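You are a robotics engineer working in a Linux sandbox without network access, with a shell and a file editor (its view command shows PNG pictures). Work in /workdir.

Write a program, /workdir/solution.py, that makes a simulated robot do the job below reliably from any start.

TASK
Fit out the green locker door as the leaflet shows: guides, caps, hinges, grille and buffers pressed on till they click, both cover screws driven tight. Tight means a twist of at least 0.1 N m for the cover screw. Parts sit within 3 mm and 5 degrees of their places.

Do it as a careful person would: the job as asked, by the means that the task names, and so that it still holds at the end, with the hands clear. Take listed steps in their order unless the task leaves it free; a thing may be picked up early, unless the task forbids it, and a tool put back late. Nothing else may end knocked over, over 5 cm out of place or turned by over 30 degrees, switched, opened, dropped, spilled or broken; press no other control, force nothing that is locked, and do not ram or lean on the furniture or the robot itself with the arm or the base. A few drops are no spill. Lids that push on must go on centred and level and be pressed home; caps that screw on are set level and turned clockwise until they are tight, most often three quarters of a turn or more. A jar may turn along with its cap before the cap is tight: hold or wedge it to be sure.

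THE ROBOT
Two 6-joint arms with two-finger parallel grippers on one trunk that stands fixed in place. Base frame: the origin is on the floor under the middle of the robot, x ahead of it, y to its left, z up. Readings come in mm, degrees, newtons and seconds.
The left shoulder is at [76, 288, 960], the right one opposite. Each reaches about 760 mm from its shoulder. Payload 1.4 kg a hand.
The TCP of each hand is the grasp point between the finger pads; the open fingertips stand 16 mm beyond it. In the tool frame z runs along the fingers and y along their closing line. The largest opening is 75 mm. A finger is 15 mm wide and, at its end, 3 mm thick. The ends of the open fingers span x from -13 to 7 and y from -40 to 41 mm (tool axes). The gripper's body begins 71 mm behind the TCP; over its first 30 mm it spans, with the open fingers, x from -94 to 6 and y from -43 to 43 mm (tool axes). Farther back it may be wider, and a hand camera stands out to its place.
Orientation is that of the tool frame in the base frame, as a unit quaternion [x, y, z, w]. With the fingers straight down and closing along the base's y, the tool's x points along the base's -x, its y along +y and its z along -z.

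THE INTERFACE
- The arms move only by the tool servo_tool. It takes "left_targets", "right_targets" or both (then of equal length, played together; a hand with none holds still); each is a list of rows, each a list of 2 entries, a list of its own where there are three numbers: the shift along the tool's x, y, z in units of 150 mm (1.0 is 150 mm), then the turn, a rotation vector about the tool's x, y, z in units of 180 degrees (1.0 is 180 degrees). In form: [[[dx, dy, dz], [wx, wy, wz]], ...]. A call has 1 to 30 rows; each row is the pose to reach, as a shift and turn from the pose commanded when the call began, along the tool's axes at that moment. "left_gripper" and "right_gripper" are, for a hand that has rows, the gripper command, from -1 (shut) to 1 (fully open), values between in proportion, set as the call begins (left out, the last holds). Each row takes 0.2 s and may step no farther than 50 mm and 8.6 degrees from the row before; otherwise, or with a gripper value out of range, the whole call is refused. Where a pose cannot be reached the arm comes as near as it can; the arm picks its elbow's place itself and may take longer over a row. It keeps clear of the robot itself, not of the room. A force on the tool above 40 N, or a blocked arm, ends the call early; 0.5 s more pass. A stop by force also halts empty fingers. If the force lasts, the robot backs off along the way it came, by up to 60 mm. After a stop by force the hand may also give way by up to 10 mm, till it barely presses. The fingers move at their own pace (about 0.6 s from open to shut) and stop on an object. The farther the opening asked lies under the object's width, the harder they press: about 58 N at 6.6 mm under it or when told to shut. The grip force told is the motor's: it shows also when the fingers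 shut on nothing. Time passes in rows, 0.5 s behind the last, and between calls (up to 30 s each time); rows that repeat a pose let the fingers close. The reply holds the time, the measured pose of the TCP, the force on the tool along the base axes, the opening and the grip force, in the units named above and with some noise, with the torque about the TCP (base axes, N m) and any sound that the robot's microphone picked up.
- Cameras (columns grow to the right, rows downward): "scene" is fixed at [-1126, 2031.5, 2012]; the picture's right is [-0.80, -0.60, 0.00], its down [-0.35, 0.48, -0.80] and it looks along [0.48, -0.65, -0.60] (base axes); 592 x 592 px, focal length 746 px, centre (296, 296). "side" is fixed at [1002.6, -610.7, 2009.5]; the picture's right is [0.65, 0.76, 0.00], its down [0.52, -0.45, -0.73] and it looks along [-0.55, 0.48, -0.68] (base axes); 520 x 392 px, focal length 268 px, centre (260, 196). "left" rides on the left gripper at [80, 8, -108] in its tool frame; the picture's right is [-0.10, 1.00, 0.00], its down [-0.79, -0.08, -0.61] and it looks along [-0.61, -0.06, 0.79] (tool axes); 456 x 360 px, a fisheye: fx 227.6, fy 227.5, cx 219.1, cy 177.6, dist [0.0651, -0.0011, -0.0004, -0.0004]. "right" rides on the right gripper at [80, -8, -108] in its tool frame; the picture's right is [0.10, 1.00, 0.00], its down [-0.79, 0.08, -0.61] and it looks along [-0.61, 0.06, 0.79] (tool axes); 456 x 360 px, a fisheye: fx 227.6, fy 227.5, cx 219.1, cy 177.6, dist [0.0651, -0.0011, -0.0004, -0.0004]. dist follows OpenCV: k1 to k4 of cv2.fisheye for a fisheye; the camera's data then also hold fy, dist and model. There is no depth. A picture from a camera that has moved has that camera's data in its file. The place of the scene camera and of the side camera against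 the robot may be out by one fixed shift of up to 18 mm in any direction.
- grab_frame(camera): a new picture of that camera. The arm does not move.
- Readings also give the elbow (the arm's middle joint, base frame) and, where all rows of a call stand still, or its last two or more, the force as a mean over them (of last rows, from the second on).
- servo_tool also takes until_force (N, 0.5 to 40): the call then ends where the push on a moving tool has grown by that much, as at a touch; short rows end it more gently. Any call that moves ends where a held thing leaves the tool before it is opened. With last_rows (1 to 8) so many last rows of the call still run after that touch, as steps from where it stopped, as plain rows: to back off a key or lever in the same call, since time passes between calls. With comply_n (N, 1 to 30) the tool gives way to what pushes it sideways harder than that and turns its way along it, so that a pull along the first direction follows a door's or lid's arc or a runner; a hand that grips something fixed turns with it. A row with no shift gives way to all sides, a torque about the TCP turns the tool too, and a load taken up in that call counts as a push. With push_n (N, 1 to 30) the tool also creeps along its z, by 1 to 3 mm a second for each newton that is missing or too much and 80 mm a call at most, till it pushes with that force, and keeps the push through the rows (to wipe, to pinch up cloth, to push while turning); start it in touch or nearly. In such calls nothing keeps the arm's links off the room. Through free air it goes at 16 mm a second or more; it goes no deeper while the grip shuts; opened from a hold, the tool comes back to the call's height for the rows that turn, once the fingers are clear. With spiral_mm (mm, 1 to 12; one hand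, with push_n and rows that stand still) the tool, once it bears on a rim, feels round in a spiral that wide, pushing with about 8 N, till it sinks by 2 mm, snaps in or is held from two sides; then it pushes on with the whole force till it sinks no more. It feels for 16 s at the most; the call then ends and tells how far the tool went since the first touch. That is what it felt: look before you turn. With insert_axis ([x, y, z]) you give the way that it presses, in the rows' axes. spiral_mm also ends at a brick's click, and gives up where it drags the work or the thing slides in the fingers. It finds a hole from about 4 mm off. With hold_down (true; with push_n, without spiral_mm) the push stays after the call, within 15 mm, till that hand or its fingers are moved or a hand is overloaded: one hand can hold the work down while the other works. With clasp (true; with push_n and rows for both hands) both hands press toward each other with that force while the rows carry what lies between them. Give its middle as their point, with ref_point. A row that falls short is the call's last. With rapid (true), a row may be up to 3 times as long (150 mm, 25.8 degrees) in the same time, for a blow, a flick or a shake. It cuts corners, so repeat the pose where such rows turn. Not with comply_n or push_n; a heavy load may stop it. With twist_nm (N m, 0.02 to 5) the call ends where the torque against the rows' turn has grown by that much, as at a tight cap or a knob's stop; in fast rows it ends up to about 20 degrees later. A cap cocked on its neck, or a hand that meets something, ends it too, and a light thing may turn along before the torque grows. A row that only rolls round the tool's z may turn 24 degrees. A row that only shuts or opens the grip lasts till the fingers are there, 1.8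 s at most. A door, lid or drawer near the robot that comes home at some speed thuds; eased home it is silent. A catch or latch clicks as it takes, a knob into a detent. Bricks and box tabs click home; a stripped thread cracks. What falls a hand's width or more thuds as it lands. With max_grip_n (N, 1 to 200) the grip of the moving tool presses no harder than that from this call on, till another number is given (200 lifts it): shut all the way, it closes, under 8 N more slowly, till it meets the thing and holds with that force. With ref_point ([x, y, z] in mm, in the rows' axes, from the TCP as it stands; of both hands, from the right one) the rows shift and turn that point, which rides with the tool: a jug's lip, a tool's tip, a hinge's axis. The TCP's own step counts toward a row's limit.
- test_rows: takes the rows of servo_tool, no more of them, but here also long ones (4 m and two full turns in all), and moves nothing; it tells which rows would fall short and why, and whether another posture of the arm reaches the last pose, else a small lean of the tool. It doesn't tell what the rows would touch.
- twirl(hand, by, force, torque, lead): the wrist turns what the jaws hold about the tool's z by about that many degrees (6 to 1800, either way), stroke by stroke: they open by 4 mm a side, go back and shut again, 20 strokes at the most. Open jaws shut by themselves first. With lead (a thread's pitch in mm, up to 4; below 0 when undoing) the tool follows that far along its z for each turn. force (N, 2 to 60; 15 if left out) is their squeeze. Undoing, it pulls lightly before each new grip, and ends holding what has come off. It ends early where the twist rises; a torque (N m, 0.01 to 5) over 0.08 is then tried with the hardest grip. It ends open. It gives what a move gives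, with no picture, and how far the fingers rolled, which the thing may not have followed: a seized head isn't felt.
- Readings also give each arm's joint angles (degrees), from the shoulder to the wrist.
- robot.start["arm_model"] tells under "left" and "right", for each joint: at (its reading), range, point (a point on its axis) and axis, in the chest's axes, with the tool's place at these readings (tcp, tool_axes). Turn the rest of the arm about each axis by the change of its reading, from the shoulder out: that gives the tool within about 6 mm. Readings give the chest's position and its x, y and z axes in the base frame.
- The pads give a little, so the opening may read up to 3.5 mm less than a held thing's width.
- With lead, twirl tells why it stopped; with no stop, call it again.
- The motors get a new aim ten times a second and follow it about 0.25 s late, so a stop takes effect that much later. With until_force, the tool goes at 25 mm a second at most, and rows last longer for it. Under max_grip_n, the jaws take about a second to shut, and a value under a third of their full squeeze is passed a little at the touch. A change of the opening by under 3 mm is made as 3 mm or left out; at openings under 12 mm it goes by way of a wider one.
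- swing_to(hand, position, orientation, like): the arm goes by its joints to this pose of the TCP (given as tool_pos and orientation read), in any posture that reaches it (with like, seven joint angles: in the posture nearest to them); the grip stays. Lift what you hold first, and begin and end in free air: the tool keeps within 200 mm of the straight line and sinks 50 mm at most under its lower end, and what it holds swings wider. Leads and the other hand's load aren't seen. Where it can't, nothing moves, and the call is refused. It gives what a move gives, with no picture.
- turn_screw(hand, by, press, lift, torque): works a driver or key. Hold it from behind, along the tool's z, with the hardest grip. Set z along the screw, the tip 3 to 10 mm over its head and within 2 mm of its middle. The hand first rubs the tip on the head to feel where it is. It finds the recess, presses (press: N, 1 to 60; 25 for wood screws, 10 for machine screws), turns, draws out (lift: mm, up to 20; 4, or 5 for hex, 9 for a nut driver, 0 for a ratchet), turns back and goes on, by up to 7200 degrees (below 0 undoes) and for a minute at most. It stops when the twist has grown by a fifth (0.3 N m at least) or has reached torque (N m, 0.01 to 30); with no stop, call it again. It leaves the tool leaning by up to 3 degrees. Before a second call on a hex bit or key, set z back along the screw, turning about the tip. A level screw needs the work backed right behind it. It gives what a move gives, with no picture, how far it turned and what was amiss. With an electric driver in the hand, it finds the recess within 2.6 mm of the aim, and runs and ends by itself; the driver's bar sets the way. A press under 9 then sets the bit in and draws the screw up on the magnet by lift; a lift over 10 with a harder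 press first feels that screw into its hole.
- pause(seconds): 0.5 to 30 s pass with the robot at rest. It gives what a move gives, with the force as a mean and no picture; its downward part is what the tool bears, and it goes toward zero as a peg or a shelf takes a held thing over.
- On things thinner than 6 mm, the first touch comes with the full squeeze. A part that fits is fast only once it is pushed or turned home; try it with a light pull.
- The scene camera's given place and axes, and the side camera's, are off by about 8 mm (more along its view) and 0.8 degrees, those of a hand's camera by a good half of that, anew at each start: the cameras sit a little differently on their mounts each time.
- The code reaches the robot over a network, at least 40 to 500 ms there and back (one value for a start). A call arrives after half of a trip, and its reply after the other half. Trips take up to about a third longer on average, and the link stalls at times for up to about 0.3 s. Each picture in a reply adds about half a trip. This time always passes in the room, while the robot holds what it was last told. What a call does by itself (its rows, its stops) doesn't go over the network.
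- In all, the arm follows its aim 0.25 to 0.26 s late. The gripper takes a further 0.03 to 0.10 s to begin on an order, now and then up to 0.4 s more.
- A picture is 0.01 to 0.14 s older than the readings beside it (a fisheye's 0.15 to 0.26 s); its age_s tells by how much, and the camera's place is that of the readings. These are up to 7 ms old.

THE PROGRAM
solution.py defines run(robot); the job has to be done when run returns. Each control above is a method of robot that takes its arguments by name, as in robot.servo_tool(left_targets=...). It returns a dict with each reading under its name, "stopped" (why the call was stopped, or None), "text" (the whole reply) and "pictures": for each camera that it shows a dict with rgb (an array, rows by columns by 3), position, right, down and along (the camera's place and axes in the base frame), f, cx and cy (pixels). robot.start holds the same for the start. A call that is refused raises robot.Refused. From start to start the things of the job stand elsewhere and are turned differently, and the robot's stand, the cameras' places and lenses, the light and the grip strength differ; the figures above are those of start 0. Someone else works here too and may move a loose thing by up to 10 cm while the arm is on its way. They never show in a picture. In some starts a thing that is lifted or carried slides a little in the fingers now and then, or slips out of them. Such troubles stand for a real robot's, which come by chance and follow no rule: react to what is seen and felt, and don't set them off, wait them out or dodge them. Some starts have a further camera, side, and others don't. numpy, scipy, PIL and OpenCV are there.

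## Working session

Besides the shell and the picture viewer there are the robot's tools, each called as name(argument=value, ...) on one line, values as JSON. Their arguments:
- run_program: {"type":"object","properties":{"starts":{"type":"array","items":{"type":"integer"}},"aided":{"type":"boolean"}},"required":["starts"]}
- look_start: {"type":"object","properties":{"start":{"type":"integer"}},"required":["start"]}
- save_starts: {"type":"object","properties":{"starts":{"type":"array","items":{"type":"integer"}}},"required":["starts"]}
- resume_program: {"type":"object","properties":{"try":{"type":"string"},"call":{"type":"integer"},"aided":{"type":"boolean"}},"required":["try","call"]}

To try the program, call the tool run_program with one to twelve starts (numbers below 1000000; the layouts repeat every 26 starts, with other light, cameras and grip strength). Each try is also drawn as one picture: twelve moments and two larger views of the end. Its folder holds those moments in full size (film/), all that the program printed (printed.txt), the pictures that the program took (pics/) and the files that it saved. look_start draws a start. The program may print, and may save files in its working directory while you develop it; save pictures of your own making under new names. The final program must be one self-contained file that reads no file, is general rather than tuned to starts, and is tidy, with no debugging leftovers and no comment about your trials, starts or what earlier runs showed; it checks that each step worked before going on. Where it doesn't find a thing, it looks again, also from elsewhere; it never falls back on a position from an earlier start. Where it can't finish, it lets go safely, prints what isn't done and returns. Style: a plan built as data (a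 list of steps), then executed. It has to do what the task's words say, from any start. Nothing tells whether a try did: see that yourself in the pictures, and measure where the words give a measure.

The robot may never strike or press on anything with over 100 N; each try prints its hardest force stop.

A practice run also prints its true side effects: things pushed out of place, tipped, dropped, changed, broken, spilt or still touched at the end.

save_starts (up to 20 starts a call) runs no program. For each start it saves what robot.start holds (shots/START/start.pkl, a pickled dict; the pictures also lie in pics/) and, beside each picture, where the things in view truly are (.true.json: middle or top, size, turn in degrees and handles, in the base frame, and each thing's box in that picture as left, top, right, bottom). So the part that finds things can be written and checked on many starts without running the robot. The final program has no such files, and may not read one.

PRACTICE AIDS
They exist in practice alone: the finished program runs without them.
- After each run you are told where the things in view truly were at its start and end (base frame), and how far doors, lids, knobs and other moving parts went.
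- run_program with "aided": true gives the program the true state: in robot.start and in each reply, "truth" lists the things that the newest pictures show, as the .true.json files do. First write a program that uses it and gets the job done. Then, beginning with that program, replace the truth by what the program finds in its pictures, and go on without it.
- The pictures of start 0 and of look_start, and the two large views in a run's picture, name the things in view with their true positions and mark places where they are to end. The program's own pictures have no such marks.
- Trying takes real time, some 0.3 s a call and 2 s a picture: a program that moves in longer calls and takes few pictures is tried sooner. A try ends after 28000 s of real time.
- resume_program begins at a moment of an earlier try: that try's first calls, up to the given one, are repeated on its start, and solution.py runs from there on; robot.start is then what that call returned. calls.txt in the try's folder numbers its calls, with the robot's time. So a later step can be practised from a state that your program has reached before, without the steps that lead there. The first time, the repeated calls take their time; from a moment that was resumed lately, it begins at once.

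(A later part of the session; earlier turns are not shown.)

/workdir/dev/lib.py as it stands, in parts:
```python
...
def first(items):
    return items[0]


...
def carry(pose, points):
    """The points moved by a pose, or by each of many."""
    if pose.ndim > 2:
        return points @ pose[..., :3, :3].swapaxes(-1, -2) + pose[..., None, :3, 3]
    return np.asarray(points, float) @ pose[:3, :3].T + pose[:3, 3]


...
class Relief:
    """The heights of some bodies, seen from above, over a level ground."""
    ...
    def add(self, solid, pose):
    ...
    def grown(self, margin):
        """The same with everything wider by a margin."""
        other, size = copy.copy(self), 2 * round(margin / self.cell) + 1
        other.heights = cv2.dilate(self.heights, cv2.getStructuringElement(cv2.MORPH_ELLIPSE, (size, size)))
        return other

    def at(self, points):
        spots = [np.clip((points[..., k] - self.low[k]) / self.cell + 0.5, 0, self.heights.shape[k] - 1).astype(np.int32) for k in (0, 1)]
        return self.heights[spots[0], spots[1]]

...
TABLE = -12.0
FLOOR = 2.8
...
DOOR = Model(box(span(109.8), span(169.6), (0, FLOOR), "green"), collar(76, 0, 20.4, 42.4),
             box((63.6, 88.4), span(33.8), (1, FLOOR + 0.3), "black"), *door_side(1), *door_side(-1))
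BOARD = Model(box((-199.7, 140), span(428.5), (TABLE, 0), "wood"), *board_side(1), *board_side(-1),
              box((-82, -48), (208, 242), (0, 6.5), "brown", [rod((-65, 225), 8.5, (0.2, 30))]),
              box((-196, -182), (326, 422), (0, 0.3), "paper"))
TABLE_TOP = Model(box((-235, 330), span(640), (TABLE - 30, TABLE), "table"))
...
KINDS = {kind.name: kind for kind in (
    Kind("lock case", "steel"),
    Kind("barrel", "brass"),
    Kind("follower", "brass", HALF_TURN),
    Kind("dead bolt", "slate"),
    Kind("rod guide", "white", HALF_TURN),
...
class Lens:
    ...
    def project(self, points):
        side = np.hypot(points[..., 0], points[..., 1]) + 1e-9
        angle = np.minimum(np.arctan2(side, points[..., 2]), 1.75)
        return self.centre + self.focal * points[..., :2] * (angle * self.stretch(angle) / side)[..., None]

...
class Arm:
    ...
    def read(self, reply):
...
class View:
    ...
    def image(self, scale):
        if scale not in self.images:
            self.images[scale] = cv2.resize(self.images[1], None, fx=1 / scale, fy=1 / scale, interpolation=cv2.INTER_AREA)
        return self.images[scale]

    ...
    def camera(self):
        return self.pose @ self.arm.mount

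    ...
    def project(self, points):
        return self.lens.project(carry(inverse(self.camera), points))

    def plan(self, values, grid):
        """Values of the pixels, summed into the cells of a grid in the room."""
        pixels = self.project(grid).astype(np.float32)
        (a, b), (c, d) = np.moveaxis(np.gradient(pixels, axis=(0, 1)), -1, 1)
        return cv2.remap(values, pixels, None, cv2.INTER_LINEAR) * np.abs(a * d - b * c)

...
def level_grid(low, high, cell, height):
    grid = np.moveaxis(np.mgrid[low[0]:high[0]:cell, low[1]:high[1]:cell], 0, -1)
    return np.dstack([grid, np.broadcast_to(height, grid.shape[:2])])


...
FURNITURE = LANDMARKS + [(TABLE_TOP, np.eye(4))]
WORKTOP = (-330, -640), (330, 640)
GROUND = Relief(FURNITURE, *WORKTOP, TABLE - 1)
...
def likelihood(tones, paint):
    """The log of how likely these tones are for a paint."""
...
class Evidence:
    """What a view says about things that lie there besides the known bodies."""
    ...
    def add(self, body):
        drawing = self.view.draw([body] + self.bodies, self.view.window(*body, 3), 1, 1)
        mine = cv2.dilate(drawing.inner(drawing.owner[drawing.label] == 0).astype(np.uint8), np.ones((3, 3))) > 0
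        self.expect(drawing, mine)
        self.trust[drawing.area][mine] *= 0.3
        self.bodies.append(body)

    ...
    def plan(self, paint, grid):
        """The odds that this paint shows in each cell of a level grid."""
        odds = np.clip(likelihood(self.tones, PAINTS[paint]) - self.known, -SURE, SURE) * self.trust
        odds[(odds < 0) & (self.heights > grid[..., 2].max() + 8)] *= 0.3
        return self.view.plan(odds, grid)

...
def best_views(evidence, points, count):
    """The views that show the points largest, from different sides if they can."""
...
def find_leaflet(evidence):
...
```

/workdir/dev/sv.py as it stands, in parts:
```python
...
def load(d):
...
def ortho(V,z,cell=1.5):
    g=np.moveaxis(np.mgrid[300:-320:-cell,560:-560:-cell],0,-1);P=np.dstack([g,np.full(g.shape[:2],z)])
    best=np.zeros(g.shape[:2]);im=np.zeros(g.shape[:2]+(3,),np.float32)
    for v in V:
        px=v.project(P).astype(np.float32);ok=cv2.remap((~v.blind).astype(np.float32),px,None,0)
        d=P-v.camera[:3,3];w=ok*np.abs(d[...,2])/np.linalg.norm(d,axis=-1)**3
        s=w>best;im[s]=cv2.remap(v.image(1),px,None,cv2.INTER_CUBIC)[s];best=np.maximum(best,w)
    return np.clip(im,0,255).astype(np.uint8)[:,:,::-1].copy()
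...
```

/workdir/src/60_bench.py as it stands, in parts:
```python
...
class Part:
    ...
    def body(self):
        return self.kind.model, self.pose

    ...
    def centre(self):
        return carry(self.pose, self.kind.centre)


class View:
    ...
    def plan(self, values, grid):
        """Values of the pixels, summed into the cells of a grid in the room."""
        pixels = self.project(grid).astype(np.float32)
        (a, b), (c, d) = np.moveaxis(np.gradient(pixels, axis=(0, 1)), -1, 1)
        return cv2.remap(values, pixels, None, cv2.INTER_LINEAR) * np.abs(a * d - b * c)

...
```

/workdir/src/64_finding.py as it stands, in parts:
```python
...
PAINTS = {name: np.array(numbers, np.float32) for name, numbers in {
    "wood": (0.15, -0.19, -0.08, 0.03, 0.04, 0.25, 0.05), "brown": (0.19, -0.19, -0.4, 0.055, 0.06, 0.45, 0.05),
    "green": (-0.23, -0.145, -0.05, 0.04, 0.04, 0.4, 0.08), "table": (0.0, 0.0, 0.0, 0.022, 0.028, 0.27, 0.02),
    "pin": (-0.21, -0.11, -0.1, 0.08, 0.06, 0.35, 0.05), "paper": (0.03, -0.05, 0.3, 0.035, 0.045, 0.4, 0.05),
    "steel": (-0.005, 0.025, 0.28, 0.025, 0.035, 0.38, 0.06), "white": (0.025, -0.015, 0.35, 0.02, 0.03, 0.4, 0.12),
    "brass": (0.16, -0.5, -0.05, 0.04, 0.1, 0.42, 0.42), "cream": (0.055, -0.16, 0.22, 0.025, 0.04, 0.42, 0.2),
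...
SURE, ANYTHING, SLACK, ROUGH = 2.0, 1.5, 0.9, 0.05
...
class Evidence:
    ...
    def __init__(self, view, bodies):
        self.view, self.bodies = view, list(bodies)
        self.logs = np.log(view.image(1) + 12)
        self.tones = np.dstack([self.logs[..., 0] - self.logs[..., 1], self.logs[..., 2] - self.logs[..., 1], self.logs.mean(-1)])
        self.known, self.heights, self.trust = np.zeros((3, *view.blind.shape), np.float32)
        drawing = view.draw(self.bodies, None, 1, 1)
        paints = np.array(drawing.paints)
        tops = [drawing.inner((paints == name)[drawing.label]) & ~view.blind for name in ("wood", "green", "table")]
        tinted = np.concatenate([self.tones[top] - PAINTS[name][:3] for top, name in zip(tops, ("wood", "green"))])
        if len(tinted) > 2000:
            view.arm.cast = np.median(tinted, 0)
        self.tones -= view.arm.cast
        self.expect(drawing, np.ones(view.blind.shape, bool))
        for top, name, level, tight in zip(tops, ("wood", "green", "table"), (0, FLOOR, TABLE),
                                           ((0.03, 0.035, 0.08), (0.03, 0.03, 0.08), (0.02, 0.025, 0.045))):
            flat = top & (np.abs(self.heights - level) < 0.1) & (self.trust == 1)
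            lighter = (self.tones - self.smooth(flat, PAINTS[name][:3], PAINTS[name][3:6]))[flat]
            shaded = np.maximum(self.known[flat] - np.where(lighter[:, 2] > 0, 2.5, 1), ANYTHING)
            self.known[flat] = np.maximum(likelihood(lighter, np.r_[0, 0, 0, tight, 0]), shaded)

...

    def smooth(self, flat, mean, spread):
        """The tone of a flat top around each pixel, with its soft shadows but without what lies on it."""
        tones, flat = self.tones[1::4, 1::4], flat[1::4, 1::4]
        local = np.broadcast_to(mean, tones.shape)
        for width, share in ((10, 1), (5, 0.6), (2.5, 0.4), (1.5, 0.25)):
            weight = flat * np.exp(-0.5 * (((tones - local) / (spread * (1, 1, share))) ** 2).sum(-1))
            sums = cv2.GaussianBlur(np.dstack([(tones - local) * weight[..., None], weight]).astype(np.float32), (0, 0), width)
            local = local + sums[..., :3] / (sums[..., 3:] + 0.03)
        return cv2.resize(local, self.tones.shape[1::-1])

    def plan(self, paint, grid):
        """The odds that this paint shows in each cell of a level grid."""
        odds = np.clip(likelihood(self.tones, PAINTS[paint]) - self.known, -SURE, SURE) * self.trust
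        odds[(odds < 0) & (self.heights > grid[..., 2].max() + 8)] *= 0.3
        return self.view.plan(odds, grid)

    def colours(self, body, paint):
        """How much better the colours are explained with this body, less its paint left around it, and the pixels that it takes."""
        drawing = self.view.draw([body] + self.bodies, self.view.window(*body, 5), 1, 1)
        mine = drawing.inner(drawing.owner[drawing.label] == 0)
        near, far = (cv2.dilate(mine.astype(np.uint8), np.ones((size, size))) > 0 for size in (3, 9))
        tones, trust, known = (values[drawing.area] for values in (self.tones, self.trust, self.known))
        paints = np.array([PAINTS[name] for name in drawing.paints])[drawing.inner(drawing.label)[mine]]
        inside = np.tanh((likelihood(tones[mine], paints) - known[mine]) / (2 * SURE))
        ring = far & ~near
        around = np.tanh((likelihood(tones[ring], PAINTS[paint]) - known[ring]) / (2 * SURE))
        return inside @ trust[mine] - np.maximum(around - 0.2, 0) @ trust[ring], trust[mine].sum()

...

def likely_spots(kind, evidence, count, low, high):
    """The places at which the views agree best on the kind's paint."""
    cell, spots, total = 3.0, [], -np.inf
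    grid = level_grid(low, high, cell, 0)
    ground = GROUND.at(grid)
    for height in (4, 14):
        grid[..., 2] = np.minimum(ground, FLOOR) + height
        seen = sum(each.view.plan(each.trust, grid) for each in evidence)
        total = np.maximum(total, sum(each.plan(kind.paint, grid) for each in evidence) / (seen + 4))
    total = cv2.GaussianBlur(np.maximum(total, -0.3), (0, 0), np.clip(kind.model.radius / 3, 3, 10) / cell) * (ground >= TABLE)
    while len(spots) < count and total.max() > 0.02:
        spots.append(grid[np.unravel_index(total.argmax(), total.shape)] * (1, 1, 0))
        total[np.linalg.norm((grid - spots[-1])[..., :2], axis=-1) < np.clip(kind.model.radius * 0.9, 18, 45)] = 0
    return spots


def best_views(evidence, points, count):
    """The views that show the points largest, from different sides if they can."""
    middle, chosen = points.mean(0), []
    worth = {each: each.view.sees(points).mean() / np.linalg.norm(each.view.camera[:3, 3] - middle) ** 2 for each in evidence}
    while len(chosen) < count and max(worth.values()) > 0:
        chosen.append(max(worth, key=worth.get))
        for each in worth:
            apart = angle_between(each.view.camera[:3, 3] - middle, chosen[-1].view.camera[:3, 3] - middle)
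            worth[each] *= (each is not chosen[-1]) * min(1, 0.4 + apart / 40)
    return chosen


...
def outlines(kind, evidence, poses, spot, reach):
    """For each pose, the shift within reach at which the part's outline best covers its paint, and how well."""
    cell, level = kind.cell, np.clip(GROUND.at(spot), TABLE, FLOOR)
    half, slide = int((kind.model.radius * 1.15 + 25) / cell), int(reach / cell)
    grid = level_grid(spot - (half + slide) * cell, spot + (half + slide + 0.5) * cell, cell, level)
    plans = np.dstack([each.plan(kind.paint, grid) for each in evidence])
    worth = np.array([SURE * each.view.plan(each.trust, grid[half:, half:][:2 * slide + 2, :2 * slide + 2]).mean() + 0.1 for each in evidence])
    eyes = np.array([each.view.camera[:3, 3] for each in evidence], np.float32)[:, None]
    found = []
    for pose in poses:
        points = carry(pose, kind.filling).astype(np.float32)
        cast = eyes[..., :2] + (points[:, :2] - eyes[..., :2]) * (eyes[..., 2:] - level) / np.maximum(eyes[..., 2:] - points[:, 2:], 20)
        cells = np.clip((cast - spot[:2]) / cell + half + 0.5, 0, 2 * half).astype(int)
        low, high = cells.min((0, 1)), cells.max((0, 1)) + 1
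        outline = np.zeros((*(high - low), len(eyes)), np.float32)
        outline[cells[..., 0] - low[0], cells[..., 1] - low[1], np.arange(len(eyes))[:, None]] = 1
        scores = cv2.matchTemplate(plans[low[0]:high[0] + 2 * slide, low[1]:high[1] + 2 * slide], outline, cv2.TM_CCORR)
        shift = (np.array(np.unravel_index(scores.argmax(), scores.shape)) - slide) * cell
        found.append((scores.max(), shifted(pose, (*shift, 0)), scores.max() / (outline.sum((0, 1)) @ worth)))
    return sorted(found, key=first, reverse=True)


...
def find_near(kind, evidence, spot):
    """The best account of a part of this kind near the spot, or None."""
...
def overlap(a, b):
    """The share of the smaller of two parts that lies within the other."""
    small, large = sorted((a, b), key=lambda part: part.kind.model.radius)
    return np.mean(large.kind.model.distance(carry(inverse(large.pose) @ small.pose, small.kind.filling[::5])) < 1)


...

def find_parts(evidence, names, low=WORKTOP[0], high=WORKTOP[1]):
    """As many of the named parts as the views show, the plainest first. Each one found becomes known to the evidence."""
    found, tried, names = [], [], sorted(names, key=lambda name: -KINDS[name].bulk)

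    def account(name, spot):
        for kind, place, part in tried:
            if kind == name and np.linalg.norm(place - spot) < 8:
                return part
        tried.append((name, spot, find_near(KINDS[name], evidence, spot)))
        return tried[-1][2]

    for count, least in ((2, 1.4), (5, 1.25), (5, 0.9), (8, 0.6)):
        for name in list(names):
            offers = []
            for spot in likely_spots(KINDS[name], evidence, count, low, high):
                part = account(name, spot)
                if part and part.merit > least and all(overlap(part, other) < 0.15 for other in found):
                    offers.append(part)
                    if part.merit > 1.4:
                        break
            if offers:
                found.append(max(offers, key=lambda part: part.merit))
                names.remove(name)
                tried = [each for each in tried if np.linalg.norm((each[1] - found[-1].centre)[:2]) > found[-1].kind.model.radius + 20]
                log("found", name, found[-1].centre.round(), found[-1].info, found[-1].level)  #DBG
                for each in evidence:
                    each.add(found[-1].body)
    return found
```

```bash
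cd /workdir; cat src/70_survey.py src/99_debug.py dev/build.py dev/sv.py dev/fp.py solution.py
```

```text
# ---------------------------------------------------------------- the bench

# Poses of the left hand, mirrored for the right: place in the kit's frame, heading, lean, opening.
FIRST_VIEWS = [((440, 130, 970), -20, 30, 75), ((430, -20, 950), -60, 28, 45), ((500, 30, 940), -30, 38, 75),
               ((520, 250, 980), -10, 35, 75), ((350, -100, 990), -55, 25, 75)]
DOOR_VIEWS = [((-130, 0, 110), -85, 15, 30), ((-70, 120, 100), 25, 20, 50),
              ((-120, 130, 90), -40, -10, 10), ((-10, 90, 80), -80, 35, 75), ((60, 70, 90), -15, 35, 75)]
BOARD_VIEWS = [((60, 250, 110), 0, 30, 75), ((50, 420, 110), 5, 30, 75), ((-30, 400, 130), 0, 8, 75),
               ((-30, 250, 130), -5, 8, 75), ((-170, 90, 130), -15, 0, 75), ((-175, 250, 130), -5, 0, 75),
               ((-175, 400, 130), 0, 0, 75)]


class Trouble(Exception):
    """Something did not go as it should."""


class Bench:
    """Both arms, and what they have seen of the kit."""

    def __init__(self, robot):
        self.robot = robot
        self.arms = [Arm(robot, hand) for hand in HANDS]
        self.parts = []

    def bodies(self, *without):
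        return [part.body for part in self.parts if part not in without]

    def snap(self, arm):
        reply = self.robot.grab_frame(camera=arm.hand)
        self.truth = getattr(self, "truth", []) + reply.get("truth", [])  #DBG
        return View(arm, reply["pictures"][arm.hand])

    def locate(self, view, scales=(8, 4, 4, 2, 1, 1)):
        """Find where the hand truly is from its newest view, and let the arm learn from it."""
        guess = view.pose  #DBG
        information, agreement = fit_view(view, LANDMARKS, self.bodies(), view.arm.uncertainty() * 1.5, scales)
        view.arm.learn(view.pose, information)
        log("   look", offset(view.pose, guess), "ok %.2f" % agreement)  #DBG
        return view

    def park(self, arm):
        arm.swing(solve(arm.hand, frame((200, SIDE[arm.hand] * 450, 980), leaning(0, -5)))[0])

    def viewpoint(self, arm, place, heading, lean):
        """The nearest pose to this one that the arm reaches with ease."""
        pose = frame(place, leaning(heading, lean))
        outward = unit((pose[:3, 3] - carry(arm.base, shoulder(arm.hand) + 60 * X)) * (1, 1, 0))
        poses = [nudged(pose, np.r_[-outward * 3 * k, np.cross(outward, Z) * k]) for k in range(-6, 50)]
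        margins = arm.reach(np.array(poses))[1]
        return poses[np.argmin(np.abs(np.arange(-6, 50)) + 100 * np.maximum(5 - margins, 0))]

    def survey(self, arm):
        """Find the kit, learn the arm's errors over the door, and look over the arm's side of the board."""
        side, views, kit = SIDE[arm.hand], [], None
        for place, heading, lean, opening in FIRST_VIEWS:
            if kit is None or len(views) < 3:
                arm.swing(solve(arm.hand, frame(np.multiply(place, (1, side, 1)), leaning(side * heading, lean)))[0],
                          opening=opening, still=3)
                views.append(self.snap(arm))
                if len(views) >= 3:
                    fit_mount(arm, views)
                    kit = find_kit(views)
        if kit is None:
            raise Trouble("the door is not in sight")
        arm.base = inverse(kit)
        for view in views * 2:
            arm.forget(view.joints)
            arm.joints, arm.slack, arm.residue = view.joints, view.slack, np.zeros(6)
            view.pose = arm.pose
            self.locate(view, (8, 8, 8, 8, 4, 4, 4, 2, 2, 1, 1))
        for place, heading, lean, opening in DOOR_VIEWS + BOARD_VIEWS:
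            pose = self.viewpoint(arm, np.multiply(place, (1, side, 1)), side * heading, lean)
            arm.swing(arm.joints_for(pose), opening=opening, still=3)
            views.append(self.snap(arm))
            if len(views) == 6:
                fit_mount(arm, views)
            self.locate(views[-1], (8, 8, 4, 4, 4, 2, 2, 1, 1))
        return views
import sys; sys.path.insert(0, '/workdir/dev')  #DBG
from dbg import trace, log  #DBG
import glob,sys,re
def build(final=False):
    text=''.join(open(f).read() for f in sorted(glob.glob('/workdir/src/[0-9]*.py')))
    if final: text=''.join(l for l in text.splitlines(True) if '#DBG' not in l)
    return text
if __name__=='__main__':
    open('/workdir/dev/lib.py','w').write(build())
    if 'dbg' in sys.argv: open('/workdir/solution.py','w').write(build())
    if 'final' in sys.argv: open('/workdir/solution.py','w').write(build(True))
from lib import *
import pickle,glob,dbg
dbg.LOG=open('/dev/stdout','w')
RUNS=sorted(glob.glob('/workdir/runs/02[12]_*'))
def load(d):
    if not d.startswith('/'): d=[r for r in sorted(glob.glob('/workdir/runs/*')) if r.endswith('start'+d) and glob.glob(r+'/survey.pkl')][-1] if d.isdigit() else '/workdir/runs/'+d
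    A,V,T=pickle.load(open(d+'/survey.pkl','rb'))
    for v in V: v.images={1:v.images[1].astype(np.float32)};v.__dict__.pop('blind',None)
    rods=sorted([t['centre'] for t in T if 'latch rod' in t['name']],key=lambda c:c[1])
    kit=np.array([np.round((rods[0][0]-5-35)/50)*50+35,np.round((rods[0][1]-345-30)/50)*50+30,752])
    U={}
    for t in T: U[(t['name'],tuple(np.round(t['centre'])))]=t
    return A,V,[(t['name'],np.array(t['centre'])-kit,t['yaw'],t['tilt']) for t in U.values()]
def ortho(V,z,cell=1.5):
    g=np.moveaxis(np.mgrid[300:-320:-cell,560:-560:-cell],0,-1);P=np.dstack([g,np.full(g.shape[:2],z)])
    best=np.zeros(g.shape[:2]);im=np.zeros(g.shape[:2]+(3,),np.float32)
    for v in V:
        px=v.project(P).astype(np.float32);ok=cv2.remap((~v.blind).astype(np.float32),px,None,0)
        d=P-v.camera[:3,3];w=ok*np.abs(d[...,2])/np.linalg.norm(d,axis=-1)**3
        s=w>best;im[s]=cv2.remap(v.image(1),px,None,cv2.INTER_CUBIC)[s];best=np.maximum(best,w)
    return np.clip(im,0,255).astype(np.uint8)[:,:,::-1].copy()
def crops(V,c,r=40,n=4,size=260):
    out=[]
    for v in sorted(V,key=lambda v:np.linalg.norm(v.camera[:3,3]-c)):
        p=v.project(np.array(c,float));
        if not(5<p[0]<450 and 5<p[1]<270) or v.blind[int(p[1]),int(p[0])]: continue
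        h=r*228/np.linalg.norm(v.camera[:3,3]-c);s=size/2/h
        M=np.array([[-s,0,size/2+s*p[0]],[0,-s,size/2+s*p[1]]])
        out.append(np.clip(cv2.warpAffine(v.image(1),M,(size,size),flags=cv2.INTER_CUBIC),0,255).astype(np.uint8)[:,:,::-1].copy())
        if len(out)==n: break
    while len(out)<n: out.append(np.zeros((size,size,3),np.uint8))
    return out
NAMES=['leaflet','screwdriver','lock case','barrel','follower','dead bolt','lock cover','grille','stiffener']+2*['rod guide','latch rod','cover screw','hinge','push cap','buffer']
from shape import overlay
def sheet(V,parts,out,n=2,size=150):
    from mont import mont
    ims=[]
    for p in parts:
        if p.kind.name in('leaflet',): continue
        W=sorted([v for v in V if v.sees(p.centre[None])[0]],key=lambda v:np.linalg.norm(v.camera[:3,3]-p.centre))[:n]
        for v in W:
            eye=inverse(v.camera);c=v.project(p.centre);h=max(16,p.kind.model.radius*1.2*228/np.linalg.norm(v.camera[:3,3]-p.centre))
            im=overlay(v.lens,v.image(1),[(m,eye@T) for m,T in [p.body]+FURNITURE],(c-h,c+h),max(1,int(round(size/2/h))),[0],gamma=1)
            ims.append(cv2.resize(im,(size,size)))
        ims+=[np.zeros((size,size,3),np.uint8)]*(n-len(W))
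    mont(ims,out,10,1)
from sv import *
import sys,time,os
for s in sys.argv[1:]:
    A,V,T=load(s)
    for a in A: a.cast=np.array([0,-.06,4.8],np.float32)
    dbg.LOG=open(f'/tmp/fp{s}.log','w')
    t=time.time();E=[Evidence(v,FURNITURE) for v in V];L=find_leaflet(E);[e.add(L.body) for e in E];dbg.log('leaflet',L.pose[:3,3],rotvec(L.pose));P=find_parts(E,NAMES[1:]);dt=time.time()-t
    pickle.dump([(p.kind.name,p.pose,p.score,p.merit) for p in P],open(f'/tmp/fp{s}.pkl','wb'))
    miss=list(NAMES[1:]);[miss.remove(p.kind.name) for p in P]
    msg=[]
    for t in T:
        c=[p for p in P if p.kind.name.split()[-1] in t[0].split()[-1]]
        if not c: continue
        p=min(c,key=lambda p:np.linalg.norm(p.centre-t[1]));m=carry(p.pose,p.kind.model.middle)
        d=np.linalg.norm(m-t[1]);tilt=angle_between(p.pose[:3,2],Z)
        if d>4 or abs(tilt-t[3])>12: msg.append('%s true %s tilt %d got %s tilt %d m%.2f'%(p.kind.name,t[1],t[3],m.round(),tilt,p.merit))
    print(s,'%.0fs'%dt,'missing',miss,'minmerit %.2f'%min(p.merit for p in P),*msg,sep=' | ',flush=True)
    sheet(V,P,f'../v/fp{s}.png')
import sys,pickle; sys.path.insert(0,'/workdir/dev')
from lib import *
def run(robot):
    b=Bench(robot);V=[];b.park(b.arms[1])
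    for a in b.arms:
        V+=b.survey(a);b.park(a)
    for a in b.arms: a.robot=None;a.lens.tables={}
    for v in V: v.images={1:v.images[1].astype(np.uint8)}
    pickle.dump((b.arms,V,b.truth+robot.start['truth']),open('survey.pkl','wb'))
```

```bash
cd /workdir/dev; python build.py; export OMP_NUM_THREADS=1 OPENBLAS_NUM_THREADS=1; (python fp.py 27 29 47 48 > /tmp/a.out 2>&1 &) ; python fp.py 33 46 38 63 > /tmp/b.out 2>&1; sleep 20; cat /tmp/a.out /tmp/b.out
```

```text
27 | 115s | missing | [] | minmerit 0.89
29 | 117s | missing | [] | minmerit 0.94 | lock cover true [-184. -365.   10.] tilt 13 got [-188. -363.   16.] tilt 0 m1.54 | hinge true [  93. -330.   13.] tilt 0 got [-199. -204.   13.] tilt 0 m1.82
47 | 115s | missing | [] | minmerit 1.07 | cover screw true [  80. -344.    4.] tilt 77 got [  85. -342.    1.] tilt 78 m1.11
48 | 109s | missing | ['lock case'] | minmerit 1.01 | push cap true [ 133. -300.    9.] tilt 0 got [ 132. -300.    9.] tilt 179 m1.29
33 | 122s | missing | ['rod guide'] | minmerit 0.95 | rod guide true [-210.  310.    2.] tilt 90 got [-25. 272.   8.] tilt 90 m1.60
46 | 98s | missing | ['cover screw'] | minmerit 0.99 | push cap true [ 134. -202.    9.] tilt 0 got [ 133. -202.    9.] tilt 179 m1.52 | cover screw true [-209. -247.   -8.] tilt 78 got [-146. -254.    4.] tilt 79 m1.38 | screwdriver true [ -18. -402.   20.] tilt 0 got [ -16. -402.   13.] tilt 0 m0.99
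38 | 97s | missing | [] | minmerit 0.77
63 | 123s | missing | ['cover screw'] | minmerit 0.67
```

View /workdir/start0/pics/000_side.png

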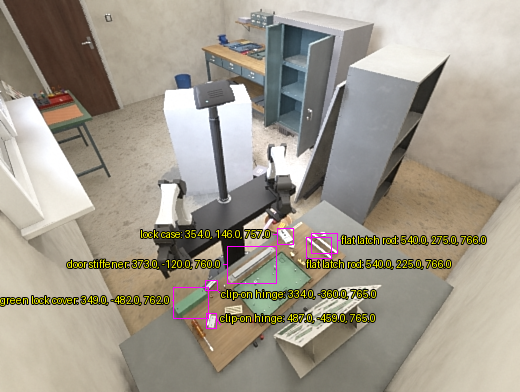

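```bash
cd /workdir/dev; cat > o1.py <<'E'
from sv import *
import sys
ims=[]
for s in sys.argv[1:]:
    A,V,T=load(s);im=ortho(V,4,1.3)
    for n,p,sc,m in pickle.load(open(f'/tmp/fp{s}.pkl','rb')):
        c=carry(p,KINDS[n].centre);u,v=int((560-c[1])/1.3),int((300-c[0])/1.3)
        cv2.putText(im,n.split()[-1][:5],(u+6,v-10),0,.4,(0,0,255),1)
    ims.append(im)
cv2.imwrite('../v/o.png',np.vstack(ims))
E
python o1.py 48 33; grep -v rough /tmp/fp48.log | grep "lock case"; grep "lock case" /tmp/fp48.log | grep rough | head -20
```

```text
    lock case [ -47. -244.    5.] True 396/0.73/0.58 t0 436/0.74/0.68 t9 404/0.79/0.71 t173 394/0.75/0.71 t171 391/0.80/0.71 t175 373/0.62/0.64 t7
    lock case [ -46. -246.    0.] False 392/0.80/0.71 t176 392/0.80/0.71 t176 382/0.77/0.69 t175 376/0.62/0.64 t7 341/0.58/0.66 t4 329/0.54/0.67 t5
      rough lock case [ -18. -244.    0.] 0.53
      rough lock case [ -81. -244.    0.] 0.41
      rough lock case [-75. 413.   0.] 0.11
      rough lock case [-30. 416.   0.] 0.11
      rough lock case [-60. 347.   0.] -0.02
      rough lock case [ 48. 344.   0.] -0.26
      rough lock case [-15. 344.   0.] -0.07
      rough lock case [-75. 416.   0.] 0.03
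      rough lock case [-30. 419.   0.] -0.01
      rough lock case [237. 185.   0.] 0.08
      rough lock case [228.  71.   0.] 0.06
      rough lock case [228. 140.   0.] 0.08
      rough lock case [225.  26.   0.] 0.06
      rough lock case [ 210. -172.    0.] 0.07
      rough lock case [219. -19.   0.] 0.05
```

View /workdir/v/o.png

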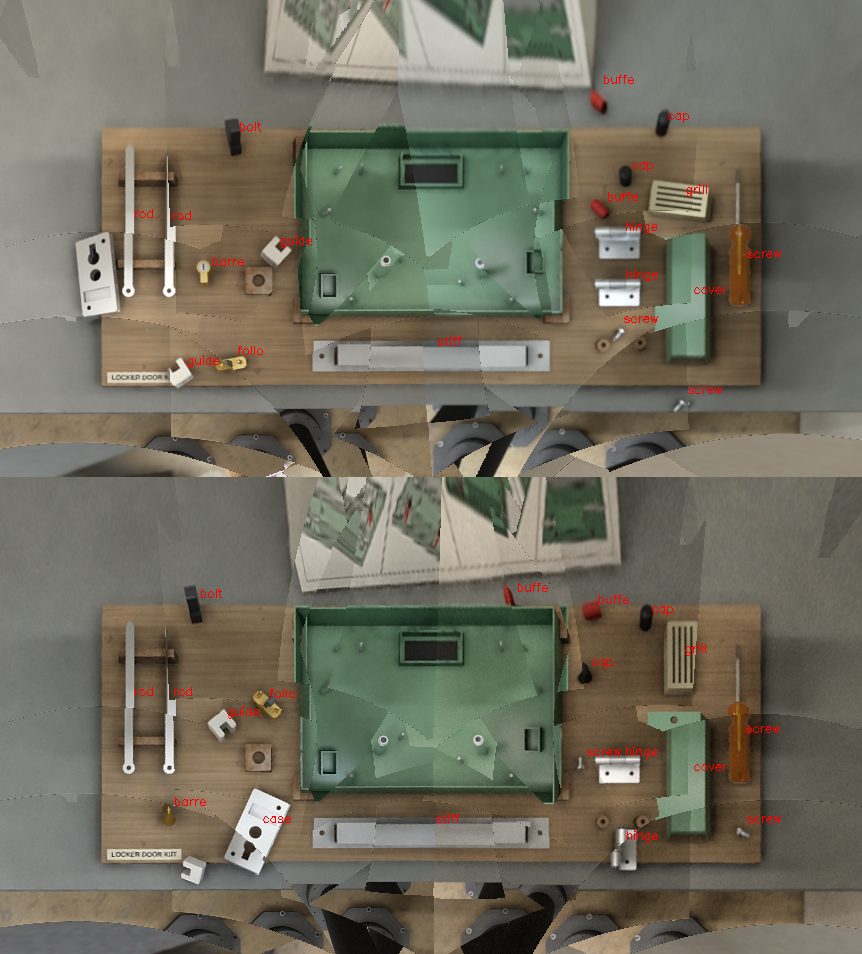

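```bash
cd /workdir/dev; cat > o2.py <<'E'
from sv import *
import sys
def prep(s,drop=()):
    A,V,T=load(s)
    for a in A: a.cast=np.array([0,-.06,4.8],np.float32)
    E=[Evidence(v,FURNITURE) for v in V];L=find_leaflet(E);[e.add(L.body) for e in E]
    for n,p,sc,m in pickle.load(open(f'/tmp/fp{s}.pkl','rb')):
        if m>1.2 or n in('screwdriver',): [e.add((KINDS[n].model,p)) for e in E]
    return E
def pic(m,lo,hi):
    return cv2.resize(cv2.applyColorMap((np.clip((m-lo)/(hi-lo),0,1)*255).astype(np.uint8)[::-1,::-1],cv2.COLORMAP_VIRIDIS),None,fx=1.1,fy=1.1)
if __name__=='__main__':
  rows=[]
  for s,paint in (('48','steel'),('33','white'),('46','steel'),('41','steel')):
    E=prep(s);grid=level_grid(*WORKTOP,3.,0);ground=GROUND.at(grid);tot=-9;an=-9
    for h in (4,14):
        grid[...,2]=np.minimum(ground,FLOOR)+h
        seen=sum(e.view.plan(e.trust,grid) for e in E)
        tot=np.maximum(tot,sum(e.plan(paint,grid) for e in E)/(seen+4))
        an=np.maximum(an,sum(e.view.plan(np.clip(6.5-e.known,-2,2)*e.trust,grid) for e in E)/(seen+4))
    rows.append(np.hstack([pic(tot,-1,1.5),pic(an,-2,2)]))
  cv2.imwrite('../v/o.png',np.vstack(rows))
E
export OMP_NUM_THREADS=1 OPENBLAS_NUM_THREADS=1; time python o2.py
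```

```text
real	0m24.332s
user	0m23.178s
sys	0m0.688s
```

View /workdir/v/o.png

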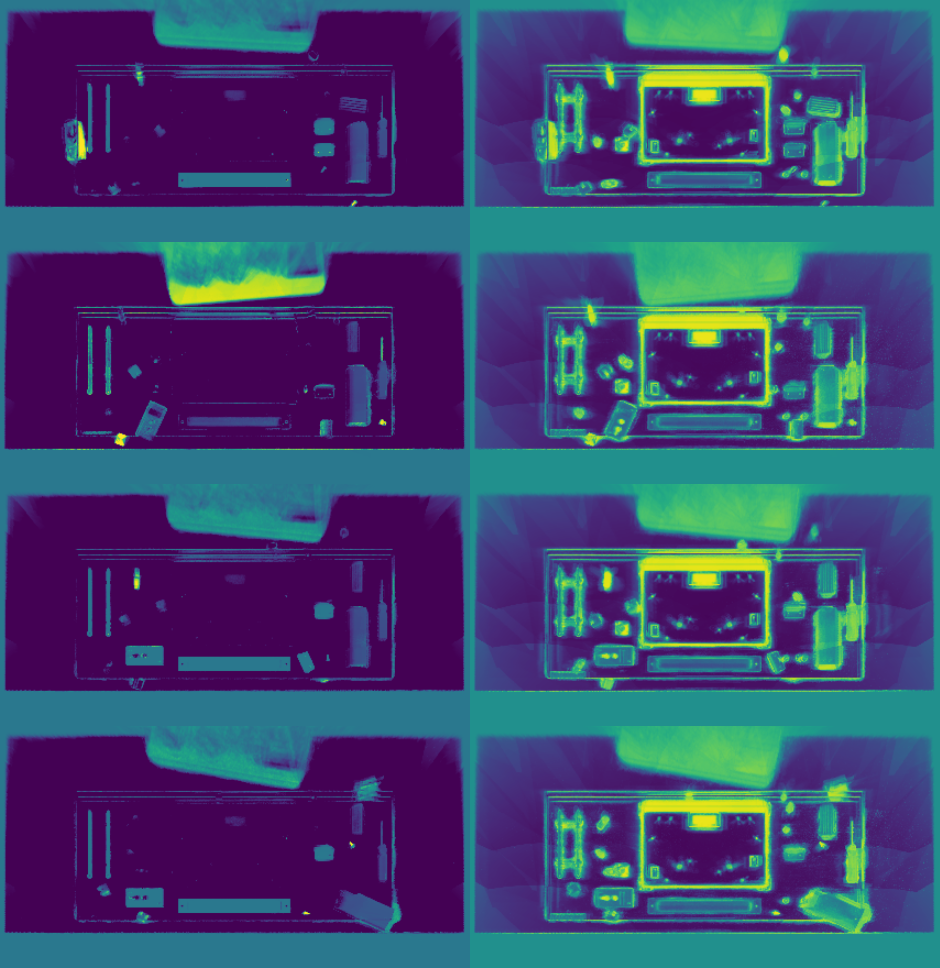

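```bash
cd /workdir/dev; cat > o3.py <<'E'
from o2 import *
rows=[]
for s,c,paint in (('48',(-50,435,5),'steel'),('41',(161,-360,0),'steel'),('46',(-209,-247,-8),'steel'),('41',(5,-321,4),'steel')):
    E=prep(s);c=np.array(c,float);row=[]
    for e in best_views(E,c+np.array([X,-X,Y,-Y])*10,3):
        p=e.view.project(c);h=60*228/np.linalg.norm(e.view.camera[:3,3]-c);k=80/h;M=np.array([[-k,0,80+k*p[0]],[0,-k,80+k*p[1]]])
        odds=np.clip(likelihood(e.tones,PAINTS[paint])-e.known,-3,3)*(e.trust>0)
        row+=[np.clip(cv2.warpAffine(e.view.image(1),M,(160,160),flags=cv2.INTER_CUBIC),0,255).astype(np.uint8)[...,::-1],cv2.applyColorMap(((cv2.warpAffine(odds.astype(np.float32),M,(160,160))+3)*42).astype(np.uint8),cv2.COLORMAP_VIRIDIS)]
        u,v=p.astype(int);print(s,e.tones[v,u].round(2),e.known[v,u].round(1),likelihood(e.tones[v,u],PAINTS[paint]).round(1))
    rows.append(np.hstack(row))
cv2.imwrite('../v/o.png',np.vstack(rows))
E
export OMP_NUM_THREADS=1 OPENBLAS_NUM_THREADS=1; time python o3.py
```

```text
48 [ 0.  -0.  -0.3] 6.4 5.9
48 [0.  0.  0.2] 10.6 7.7
48 [ 0.  -0.  -0.9] 2.2 2.8
41 [ 0.  -0.  -0.3] 6.5 6.1
41 [-0.   0.   0.2] 7.4 7.8
41 [ 0.   0.  -0.2] 6.8 6.6
46 [-0.1  0.1  0.2] 1.5 4.7
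46 [0.  0.  0.2] 5.1 7.7
46 [-0.  -0.  -0.3] 5.2 5.1
41 [ 0.1 -0.1 -0.3] 3.4 3.3
41 [-0.   0.1  0.2] 1.5 6.3
41 [-0.   0.   0.2] 1.5 7.9
real	0m19.627s
user	0m18.662s
sys	0m0.663s
```

View /workdir/v/o.png

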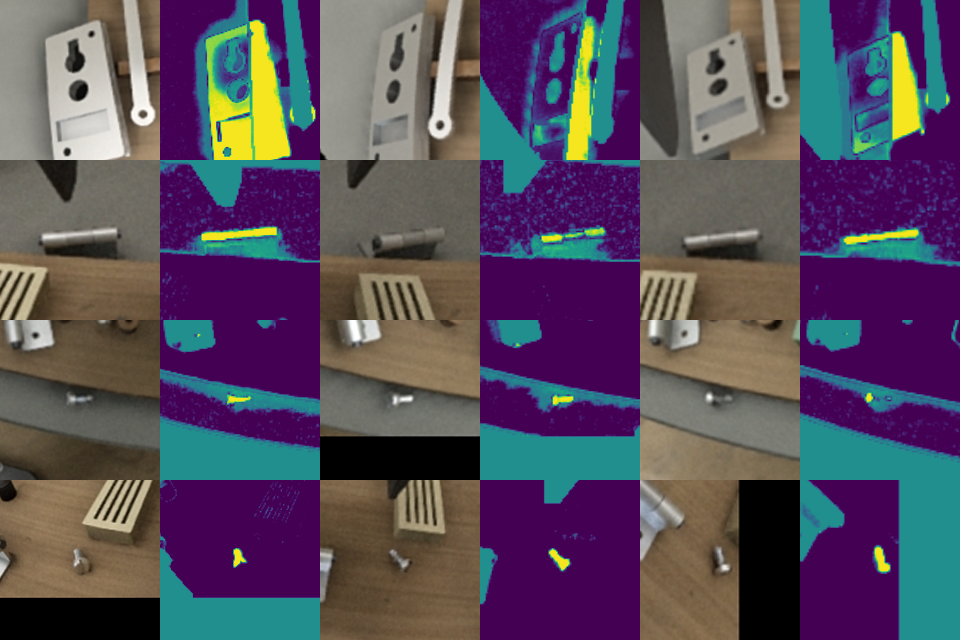

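```bash
cd /workdir; python - <<'E'
import re
p='src/64_finding.py';s=open(p).read()
s=s.replace('''            lighter = (self.tones - self.smooth(flat, PAINTS[name][:3], PAINTS[name][3:6]))[flat]
''','''            bare = self.open_ground(flat) if name == "table" else flat
            lighter = (self.tones - self.smooth(bare, PAINTS[name][:3], PAINTS[name][3:6]))[flat]
''')
s=s.replace('''    def smooth(self, flat, mean, spread):''','''    def open_ground(self, flat):
        """The wide stretches of a flat top that no sharp edge fences off."""
        slope = np.hypot(*np.gradient(cv2.GaussianBlur(self.tones[..., 2], (0, 0), 1.2)))
        calm = cv2.erode((flat & (slope < 0.02)).astype(np.uint8), np.ones((3, 3)))
        _, patch, sizes, _ = cv2.connectedComponentsWithStats(calm, connectivity=4)
        return (calm > 0) & (sizes[patch, cv2.CC_STAT_AREA] > 0.3 * sizes[1:, cv2.CC_STAT_AREA].max(initial=0))

    def smooth(self, flat, mean, spread):''')
a=s.index('    def plan(self, paint, grid):');b=s.index('    def colours(self')
s=s[:a]+'''    def odds(self, paint, top):
        """For each pixel, the odds that this paint shows there on something no higher than the top."""
        odds = np.clip(likelihood(self.tones, PAINTS[paint]) - self.known, -SURE, SURE) * self.trust
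        odds[(odds < 0) & (self.heights > top + 8)] *= 0.3
        return odds

'''+s[b:]
s=s.replace("each.plan(kind.paint, grid) for each in evidence])\n    worth","each.view.plan(each.odds(kind.paint, level), grid) for each in evidence])\n    worth")
a=s.index('def likely_spots');b=s.index('def best_views')
s=s[:a]+'''def paint_plans(evidence, paints, grid):
    """For each paint, how well the views agree on it just above each cell of the ground."""
    best = -np.inf
    for height in (4, 14):
        level, total = np.dstack([grid[..., :2], np.minimum(GROUND.at(grid), FLOOR) + height]), 0
        for each in evidence:
            total += each.view.plan(np.dstack([~each.view.blind * np.float32(1)] + [each.odds(paint, height) for paint in paints]), level)
        best = np.maximum(best, total[..., 1:] / (total[..., :1] + 4))
    return dict(zip(paints, np.moveaxis(np.maximum(best, -0.2), -1, 0)))


def likely_spots(kind, plan, grid, count):
    """The peaks of a paint's plan, at the size of this kind of part."""
    width, spots = np.median(kind.model.high - kind.model.low), []
    plan = cv2.GaussianBlur(plan, (0, 0), np.clip(width / 4, 2.5, 10) / (grid[1, 0, 0] - grid[0, 0, 0]))
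    while len(spots) < count and plan.max() > 0.02:
        spots.append(grid[np.unravel_index(plan.argmax(), plan.shape)])
        plan[np.linalg.norm(grid - spots[-1], axis=-1) < np.clip(kind.model.radius * 0.9, 18, 45)] = 0
    return spots


'''+s[b:]
a=s.index('def find_parts')
s=s[:a]+'''def find_parts(evidence, names, low=WORKTOP[0], high=WORKTOP[1]):
    """As many of the named parts as the views show, the plainest first. Each one found becomes known to the evidence."""
    found, tried, names, grid = [], [], list(names), level_grid(low, high, 3, 0)
    taken = Relief([body for body in evidence[0].bodies if body[0] not in (DOOR, BOARD, TABLE_TOP)], *WORKTOP, -np.inf, 3)

    def account(name, spot):
        for kind, place, part in tried:
            if kind == name and np.linalg.norm(place - spot) < 8:
                return part
        tried.append((name, spot, find_near(KINDS[name], evidence, spot)))
        return tried[-1][2]

    for count, least in ((2, 1.4), (5, 1.25), (6, 0.9), (10, 0.65)):
        plans = paint_plans(evidence, sorted({KINDS[name].paint for name in names}), grid) if names else {}
        for name in sorted(names, key=lambda name: -KINDS[name].bulk):
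            free = (GROUND.at(grid) >= TABLE) & np.isinf(taken.grown(3).at(grid))
            offers = []
            for spot in likely_spots(KINDS[name], plans[KINDS[name].paint] * free, grid, count):
                part = account(name, spot)
                if part and part.merit > least and all(overlap(part, other) < 0.15 for other in found):
                    offers.append(part)
                    if part.merit > 1.4:
                        break
            if offers:
                part = max(offers, key=lambda part: part.merit)
                found.append(part)
                names.remove(name)
                tried = [each for each in tried if np.linalg.norm((each[1] - part.centre)[:2]) > part.kind.model.radius + 20]
                log("found", name, part.centre.round(), part.info, part.level)  #DBG
                for solid in part.kind.model.solids:
                    taken.add(solid, part.pose)
                for each in evidence:
                    each.add(part.body)
    return found
'''
open(p,'w').write(s)
p='src/60_bench.py';s=open(p).read()
s=s.replace('''        return cv2.remap(values, pixels, None, cv2.INTER_LINEAR) * np.abs(a * d - b * c)''','''        return (cv2.remap(values, pixels, None, cv2.INTER_LINEAR).T * np.abs(a * d - b * c).T).T''')
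open(p,'w').write(s)
E
cd dev; python build.py; export OMP_NUM_THREADS=1 OPENBLAS_NUM_THREADS=1; (python fp.py 26 29 41 48 > /tmp/a.out 2>&1 &) ; python fp.py 33 46 36 63 > /tmp/b.out 2>&1; sleep 25; cat /tmp/a.out /tmp/b.out
```

```text
26 | 66s | missing | ['cover screw', 'cover screw'] | minmerit 1.10
29 | 91s | missing | [] | minmerit 0.78 | lock cover true [-184. -365.   10.] tilt 13 got [-188. -363.   16.] tilt 0 m1.54 | hinge true [  93. -330.   13.] tilt 0 got [-199. -203.   13.] tilt 0 m1.80
41 | 97s | missing | ['cover screw'] | minmerit 1.07 | cover screw true [   5. -321.    4.] tilt 78 got [-182. -196.    4.] tilt 79 m1.08
48 | 91s | missing | [] | minmerit 1.01 | push cap true [ 133. -300.    9.] tilt 0 got [ 132. -300.    9.] tilt 179 m1.30
33 | 67s | missing | [] | minmerit 0.93
46 | 75s | missing | [] | minmerit 0.98 | push cap true [ 134. -202.    9.] tilt 0 got [ 133. -202.    9.] tilt 179 m1.50 | screwdriver true [ -18. -402.   20.] tilt 0 got [ -15. -402.   13.] tilt 0 m0.98
36 | 78s | missing | [] | minmerit 0.90
63 | 109s | missing | ['cover screw'] | minmerit 0.67
```

```bash
cd /workdir/dev; for s in 26 41 63; do echo == $s; grep "screw" /tmp/fp$s.log | grep -v driver | cut -c1-150 | head -24; done; echo; grep -E "hinge|lock cover" /tmp/fp29.log | cut -c1-150 | head -30; python o1.py 26 63
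```

```text
(no output)
```

View /workdir/v/o.png

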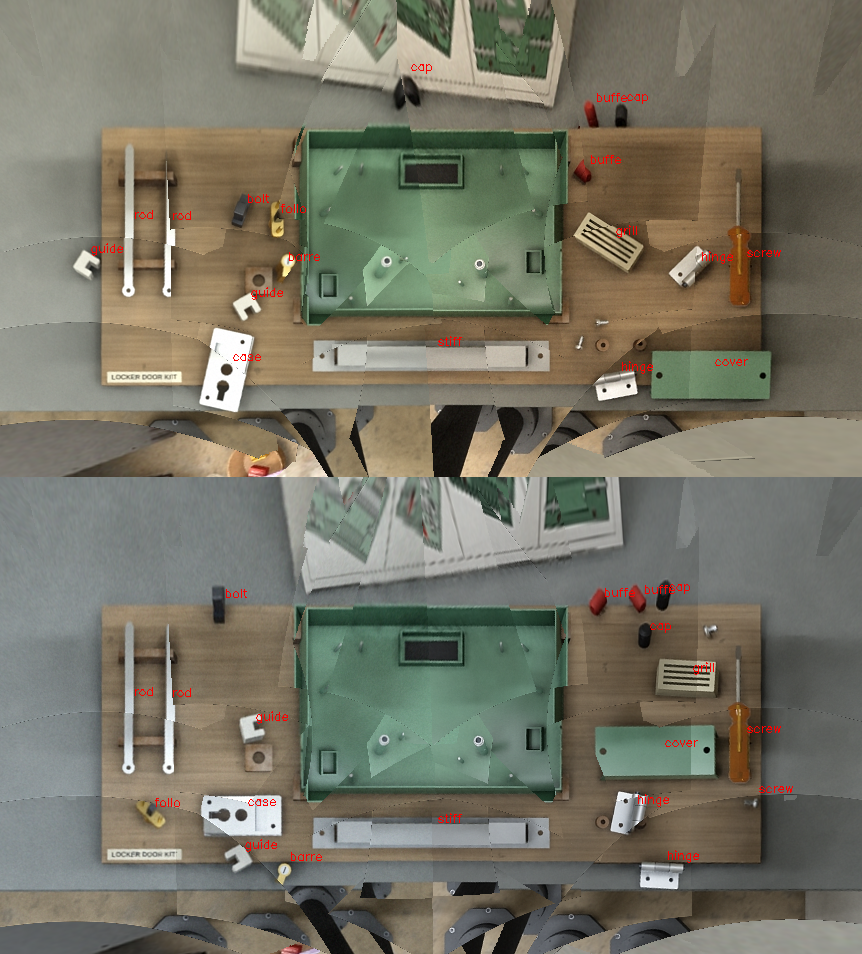

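```bash
cd /workdir/dev; for s in 26 41 63; do echo "-- $s"; grep "cover screw" /tmp/fp$s.log | cut -c1-140 | head -14; done; grep -E "hinge|lock cover" /tmp/fp29.log | cut -c1-140 | head -20
```

```text
-- 26
      rough cover screw [-78 347   0] 0.72
    cover screw [-80. 345.  16.] False 34/1.03/1.07 t32 34/1.03/1.07 t32 33/0.75/1.23 t145 30/0.53/1.03 t141
      rough cover screw [  0 395   0] 0.71
    cover screw [  2. 395.  11.] False 27/0.59/0.60 t21 27/0.59/0.60 t21 19/0.74/0.41 t117 9/-0.06/0.33 t159
      rough cover screw [ 36 242   0] 0.74
    cover screw [ 40. 245.   4.] False 20/0.34/0.67 t89 20/0.34/0.67 t89 19/0.26/0.68 t110 16/0.15/0.58 t89
      rough cover screw [-120 -220    0] -0.02
      rough cover screw [-144 -193    0] 0.05
      rough cover screw [ 18 245   0] 0.55
    cover screw [ 40. 246.   5.] True 19/0.11/0.77 t79 17/0.15/0.67 t97 17/0.47/0.54 t77 17/0.17/0.66 t125
      rough cover screw [-162 -451    0] 0.18
    cover screw [-166. -449.   -4.] True 3/0.30/0.30 t134 4/0.30/0.35 t120 4/0.28/0.35 t80 4/0.21/0.51 t60
      rough cover screw [219 185   0] 0.18
      rough cover screw [225 230   0] 0.17
-- 41
      rough cover screw [  6 395   0] 0.92
    cover screw [  4. 394.  11.] True 24/0.80/0.63 t0 24/0.85/0.61 t2 22/0.82/0.46 t142 21/0.78/0.55 t171
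      rough cover screw [ 12 344   0] 0.48
    cover screw [-12. 344.  11.] True 17/0.51/0.61 t0 18/0.52/0.54 t5 12/0.58/0.30 t120 1/-0.48/0.22 t177
      rough cover screw [   6 -319    0] 0.03
      rough cover screw [-183 -196    0] 0.14
    cover screw [-182. -193.    5.] True 43/0.58/1.08 t79 42/0.51/1.15 t79 28/0.17/0.76 t100 28/0.04/0.77 t59
      rough cover screw [ 162 -355    0] 0.26
    cover screw [ 150. -351.    3.] False 13/0.13/0.61 t4 13/0.13/0.61 t4 12/0.27/0.53 t125 4/-0.18/0.23 t171
      rough cover screw [ 165 -373    0] 0.24
    cover screw [ 150. -351.    3.] False 13/0.13/0.67 t6 13/0.13/0.67 t6 12/0.27/0.53 t118 5/-0.15/0.26 t169
      rough cover screw [ 132 -349    0] 0.31
    cover screw [ 146. -343.   10.] False 23/0.48/1.03 t92 23/0.48/1.03 t92 20/0.53/0.85 t98 19/0.52/0.83 t117
      rough cover screw [   6 -319    0] 0.03
-- 63
      rough cover screw [-132 -253    0] 1.02
    cover screw [-153. -239.    5.] True 22/0.57/0.60 t79 21/0.61/0.58 t93 18/0.46/0.53 t86 8/-0.22/0.34 t152
      rough cover screw [-33 236   0] 0.96
    cover screw [-34. 229.   8.] True 24/0.33/0.78 t134 27/0.24/0.84 t121 27/0.08/0.94 t56 17/0.16/0.55 t78
      rough cover screw [-225 -292    0] 1.13
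      rough cover screw [-228 -310    0] 1.15
      rough cover screw [-207 -286    0] 0.98
      rough cover screw [-207 -304    0] 0.99
      rough cover screw [-225 -274    0] 1.07
      rough cover screw [ 102 -364    0] 0.04
      rough cover screw [-123 -415    0] 0.16
    cover screw [-123. -418.    5.] True 15/0.28/0.67 t79 13/0.30/0.74 t69 12/0.33/0.70 t114 11/0.24/0.58 t139
      rough cover screw [-204 -334    0] -0.01
      rough cover screw [168 113   0] 0.03
      rough lock cover [-180 -325    0] 0.63
    lock cover [-188. -363.   26.] True 756/1.58/1.54 t0 769/1.59/1.57 t1 738/1.47/1.16 t169 717/1.48/1.06 t176
found lock cover [-188. -363.   26.] 756/1.58/1.54 True
      rough hinge [-192 -214    0] 0.71
    hinge [-195. -199.   12.] True 356/1.25/1.80 t0 361/1.24/1.84 t0 246/1.18/1.07 t81 214/1.15/0.90 t176 178/0.78/0.77 t172 123/0.74/0.46 t
found hinge [-195. -199.   12.] 356/1.25/1.80 True
      rough hinge [-144  383    0] 0.15
    hinge [-146.  387.   25.] False 30/-0.11/0.42 t72 30/-0.11/0.42 t72 22/0.00/0.30 t75 11/-0.36/0.39 t74 0/-0.49/0.29 t106 -27/-1.01/0.27 
      rough hinge [ -3 443   0] 0.28
    hinge [-14. 418.  17.] False 32/-0.28/0.52 t22 32/-0.28/0.52 t22 19/-0.31/0.45 t152 -2/-0.68/0.39 t154 -10/-0.67/0.32 t25 -17/-0.71/0.31
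      rough hinge [  96 -325    0] -0.02
      rough hinge [ 36 224   0] -0.17
      rough hinge [ 108 -355    0] -0.05
      rough hinge [-102 -193    0] -0.58
      rough hinge [-207 -100    0] -0.06
      rough hinge [  84 -295    0] -0.03
      rough hinge [ 204 -133    0] 0.12
      rough hinge [-168 -451    0] -0.14
      rough hinge [ 204 -196    0] 0.12
    hinge [ 230. -197.   -4.] True 26/-0.13/0.84 t75 28/-0.17/0.96 t75 23/-0.66/1.18 t154 9/0.00/0.48 t76 2/-0.93/0.60 t102 0/0.00/0.00 t104
```

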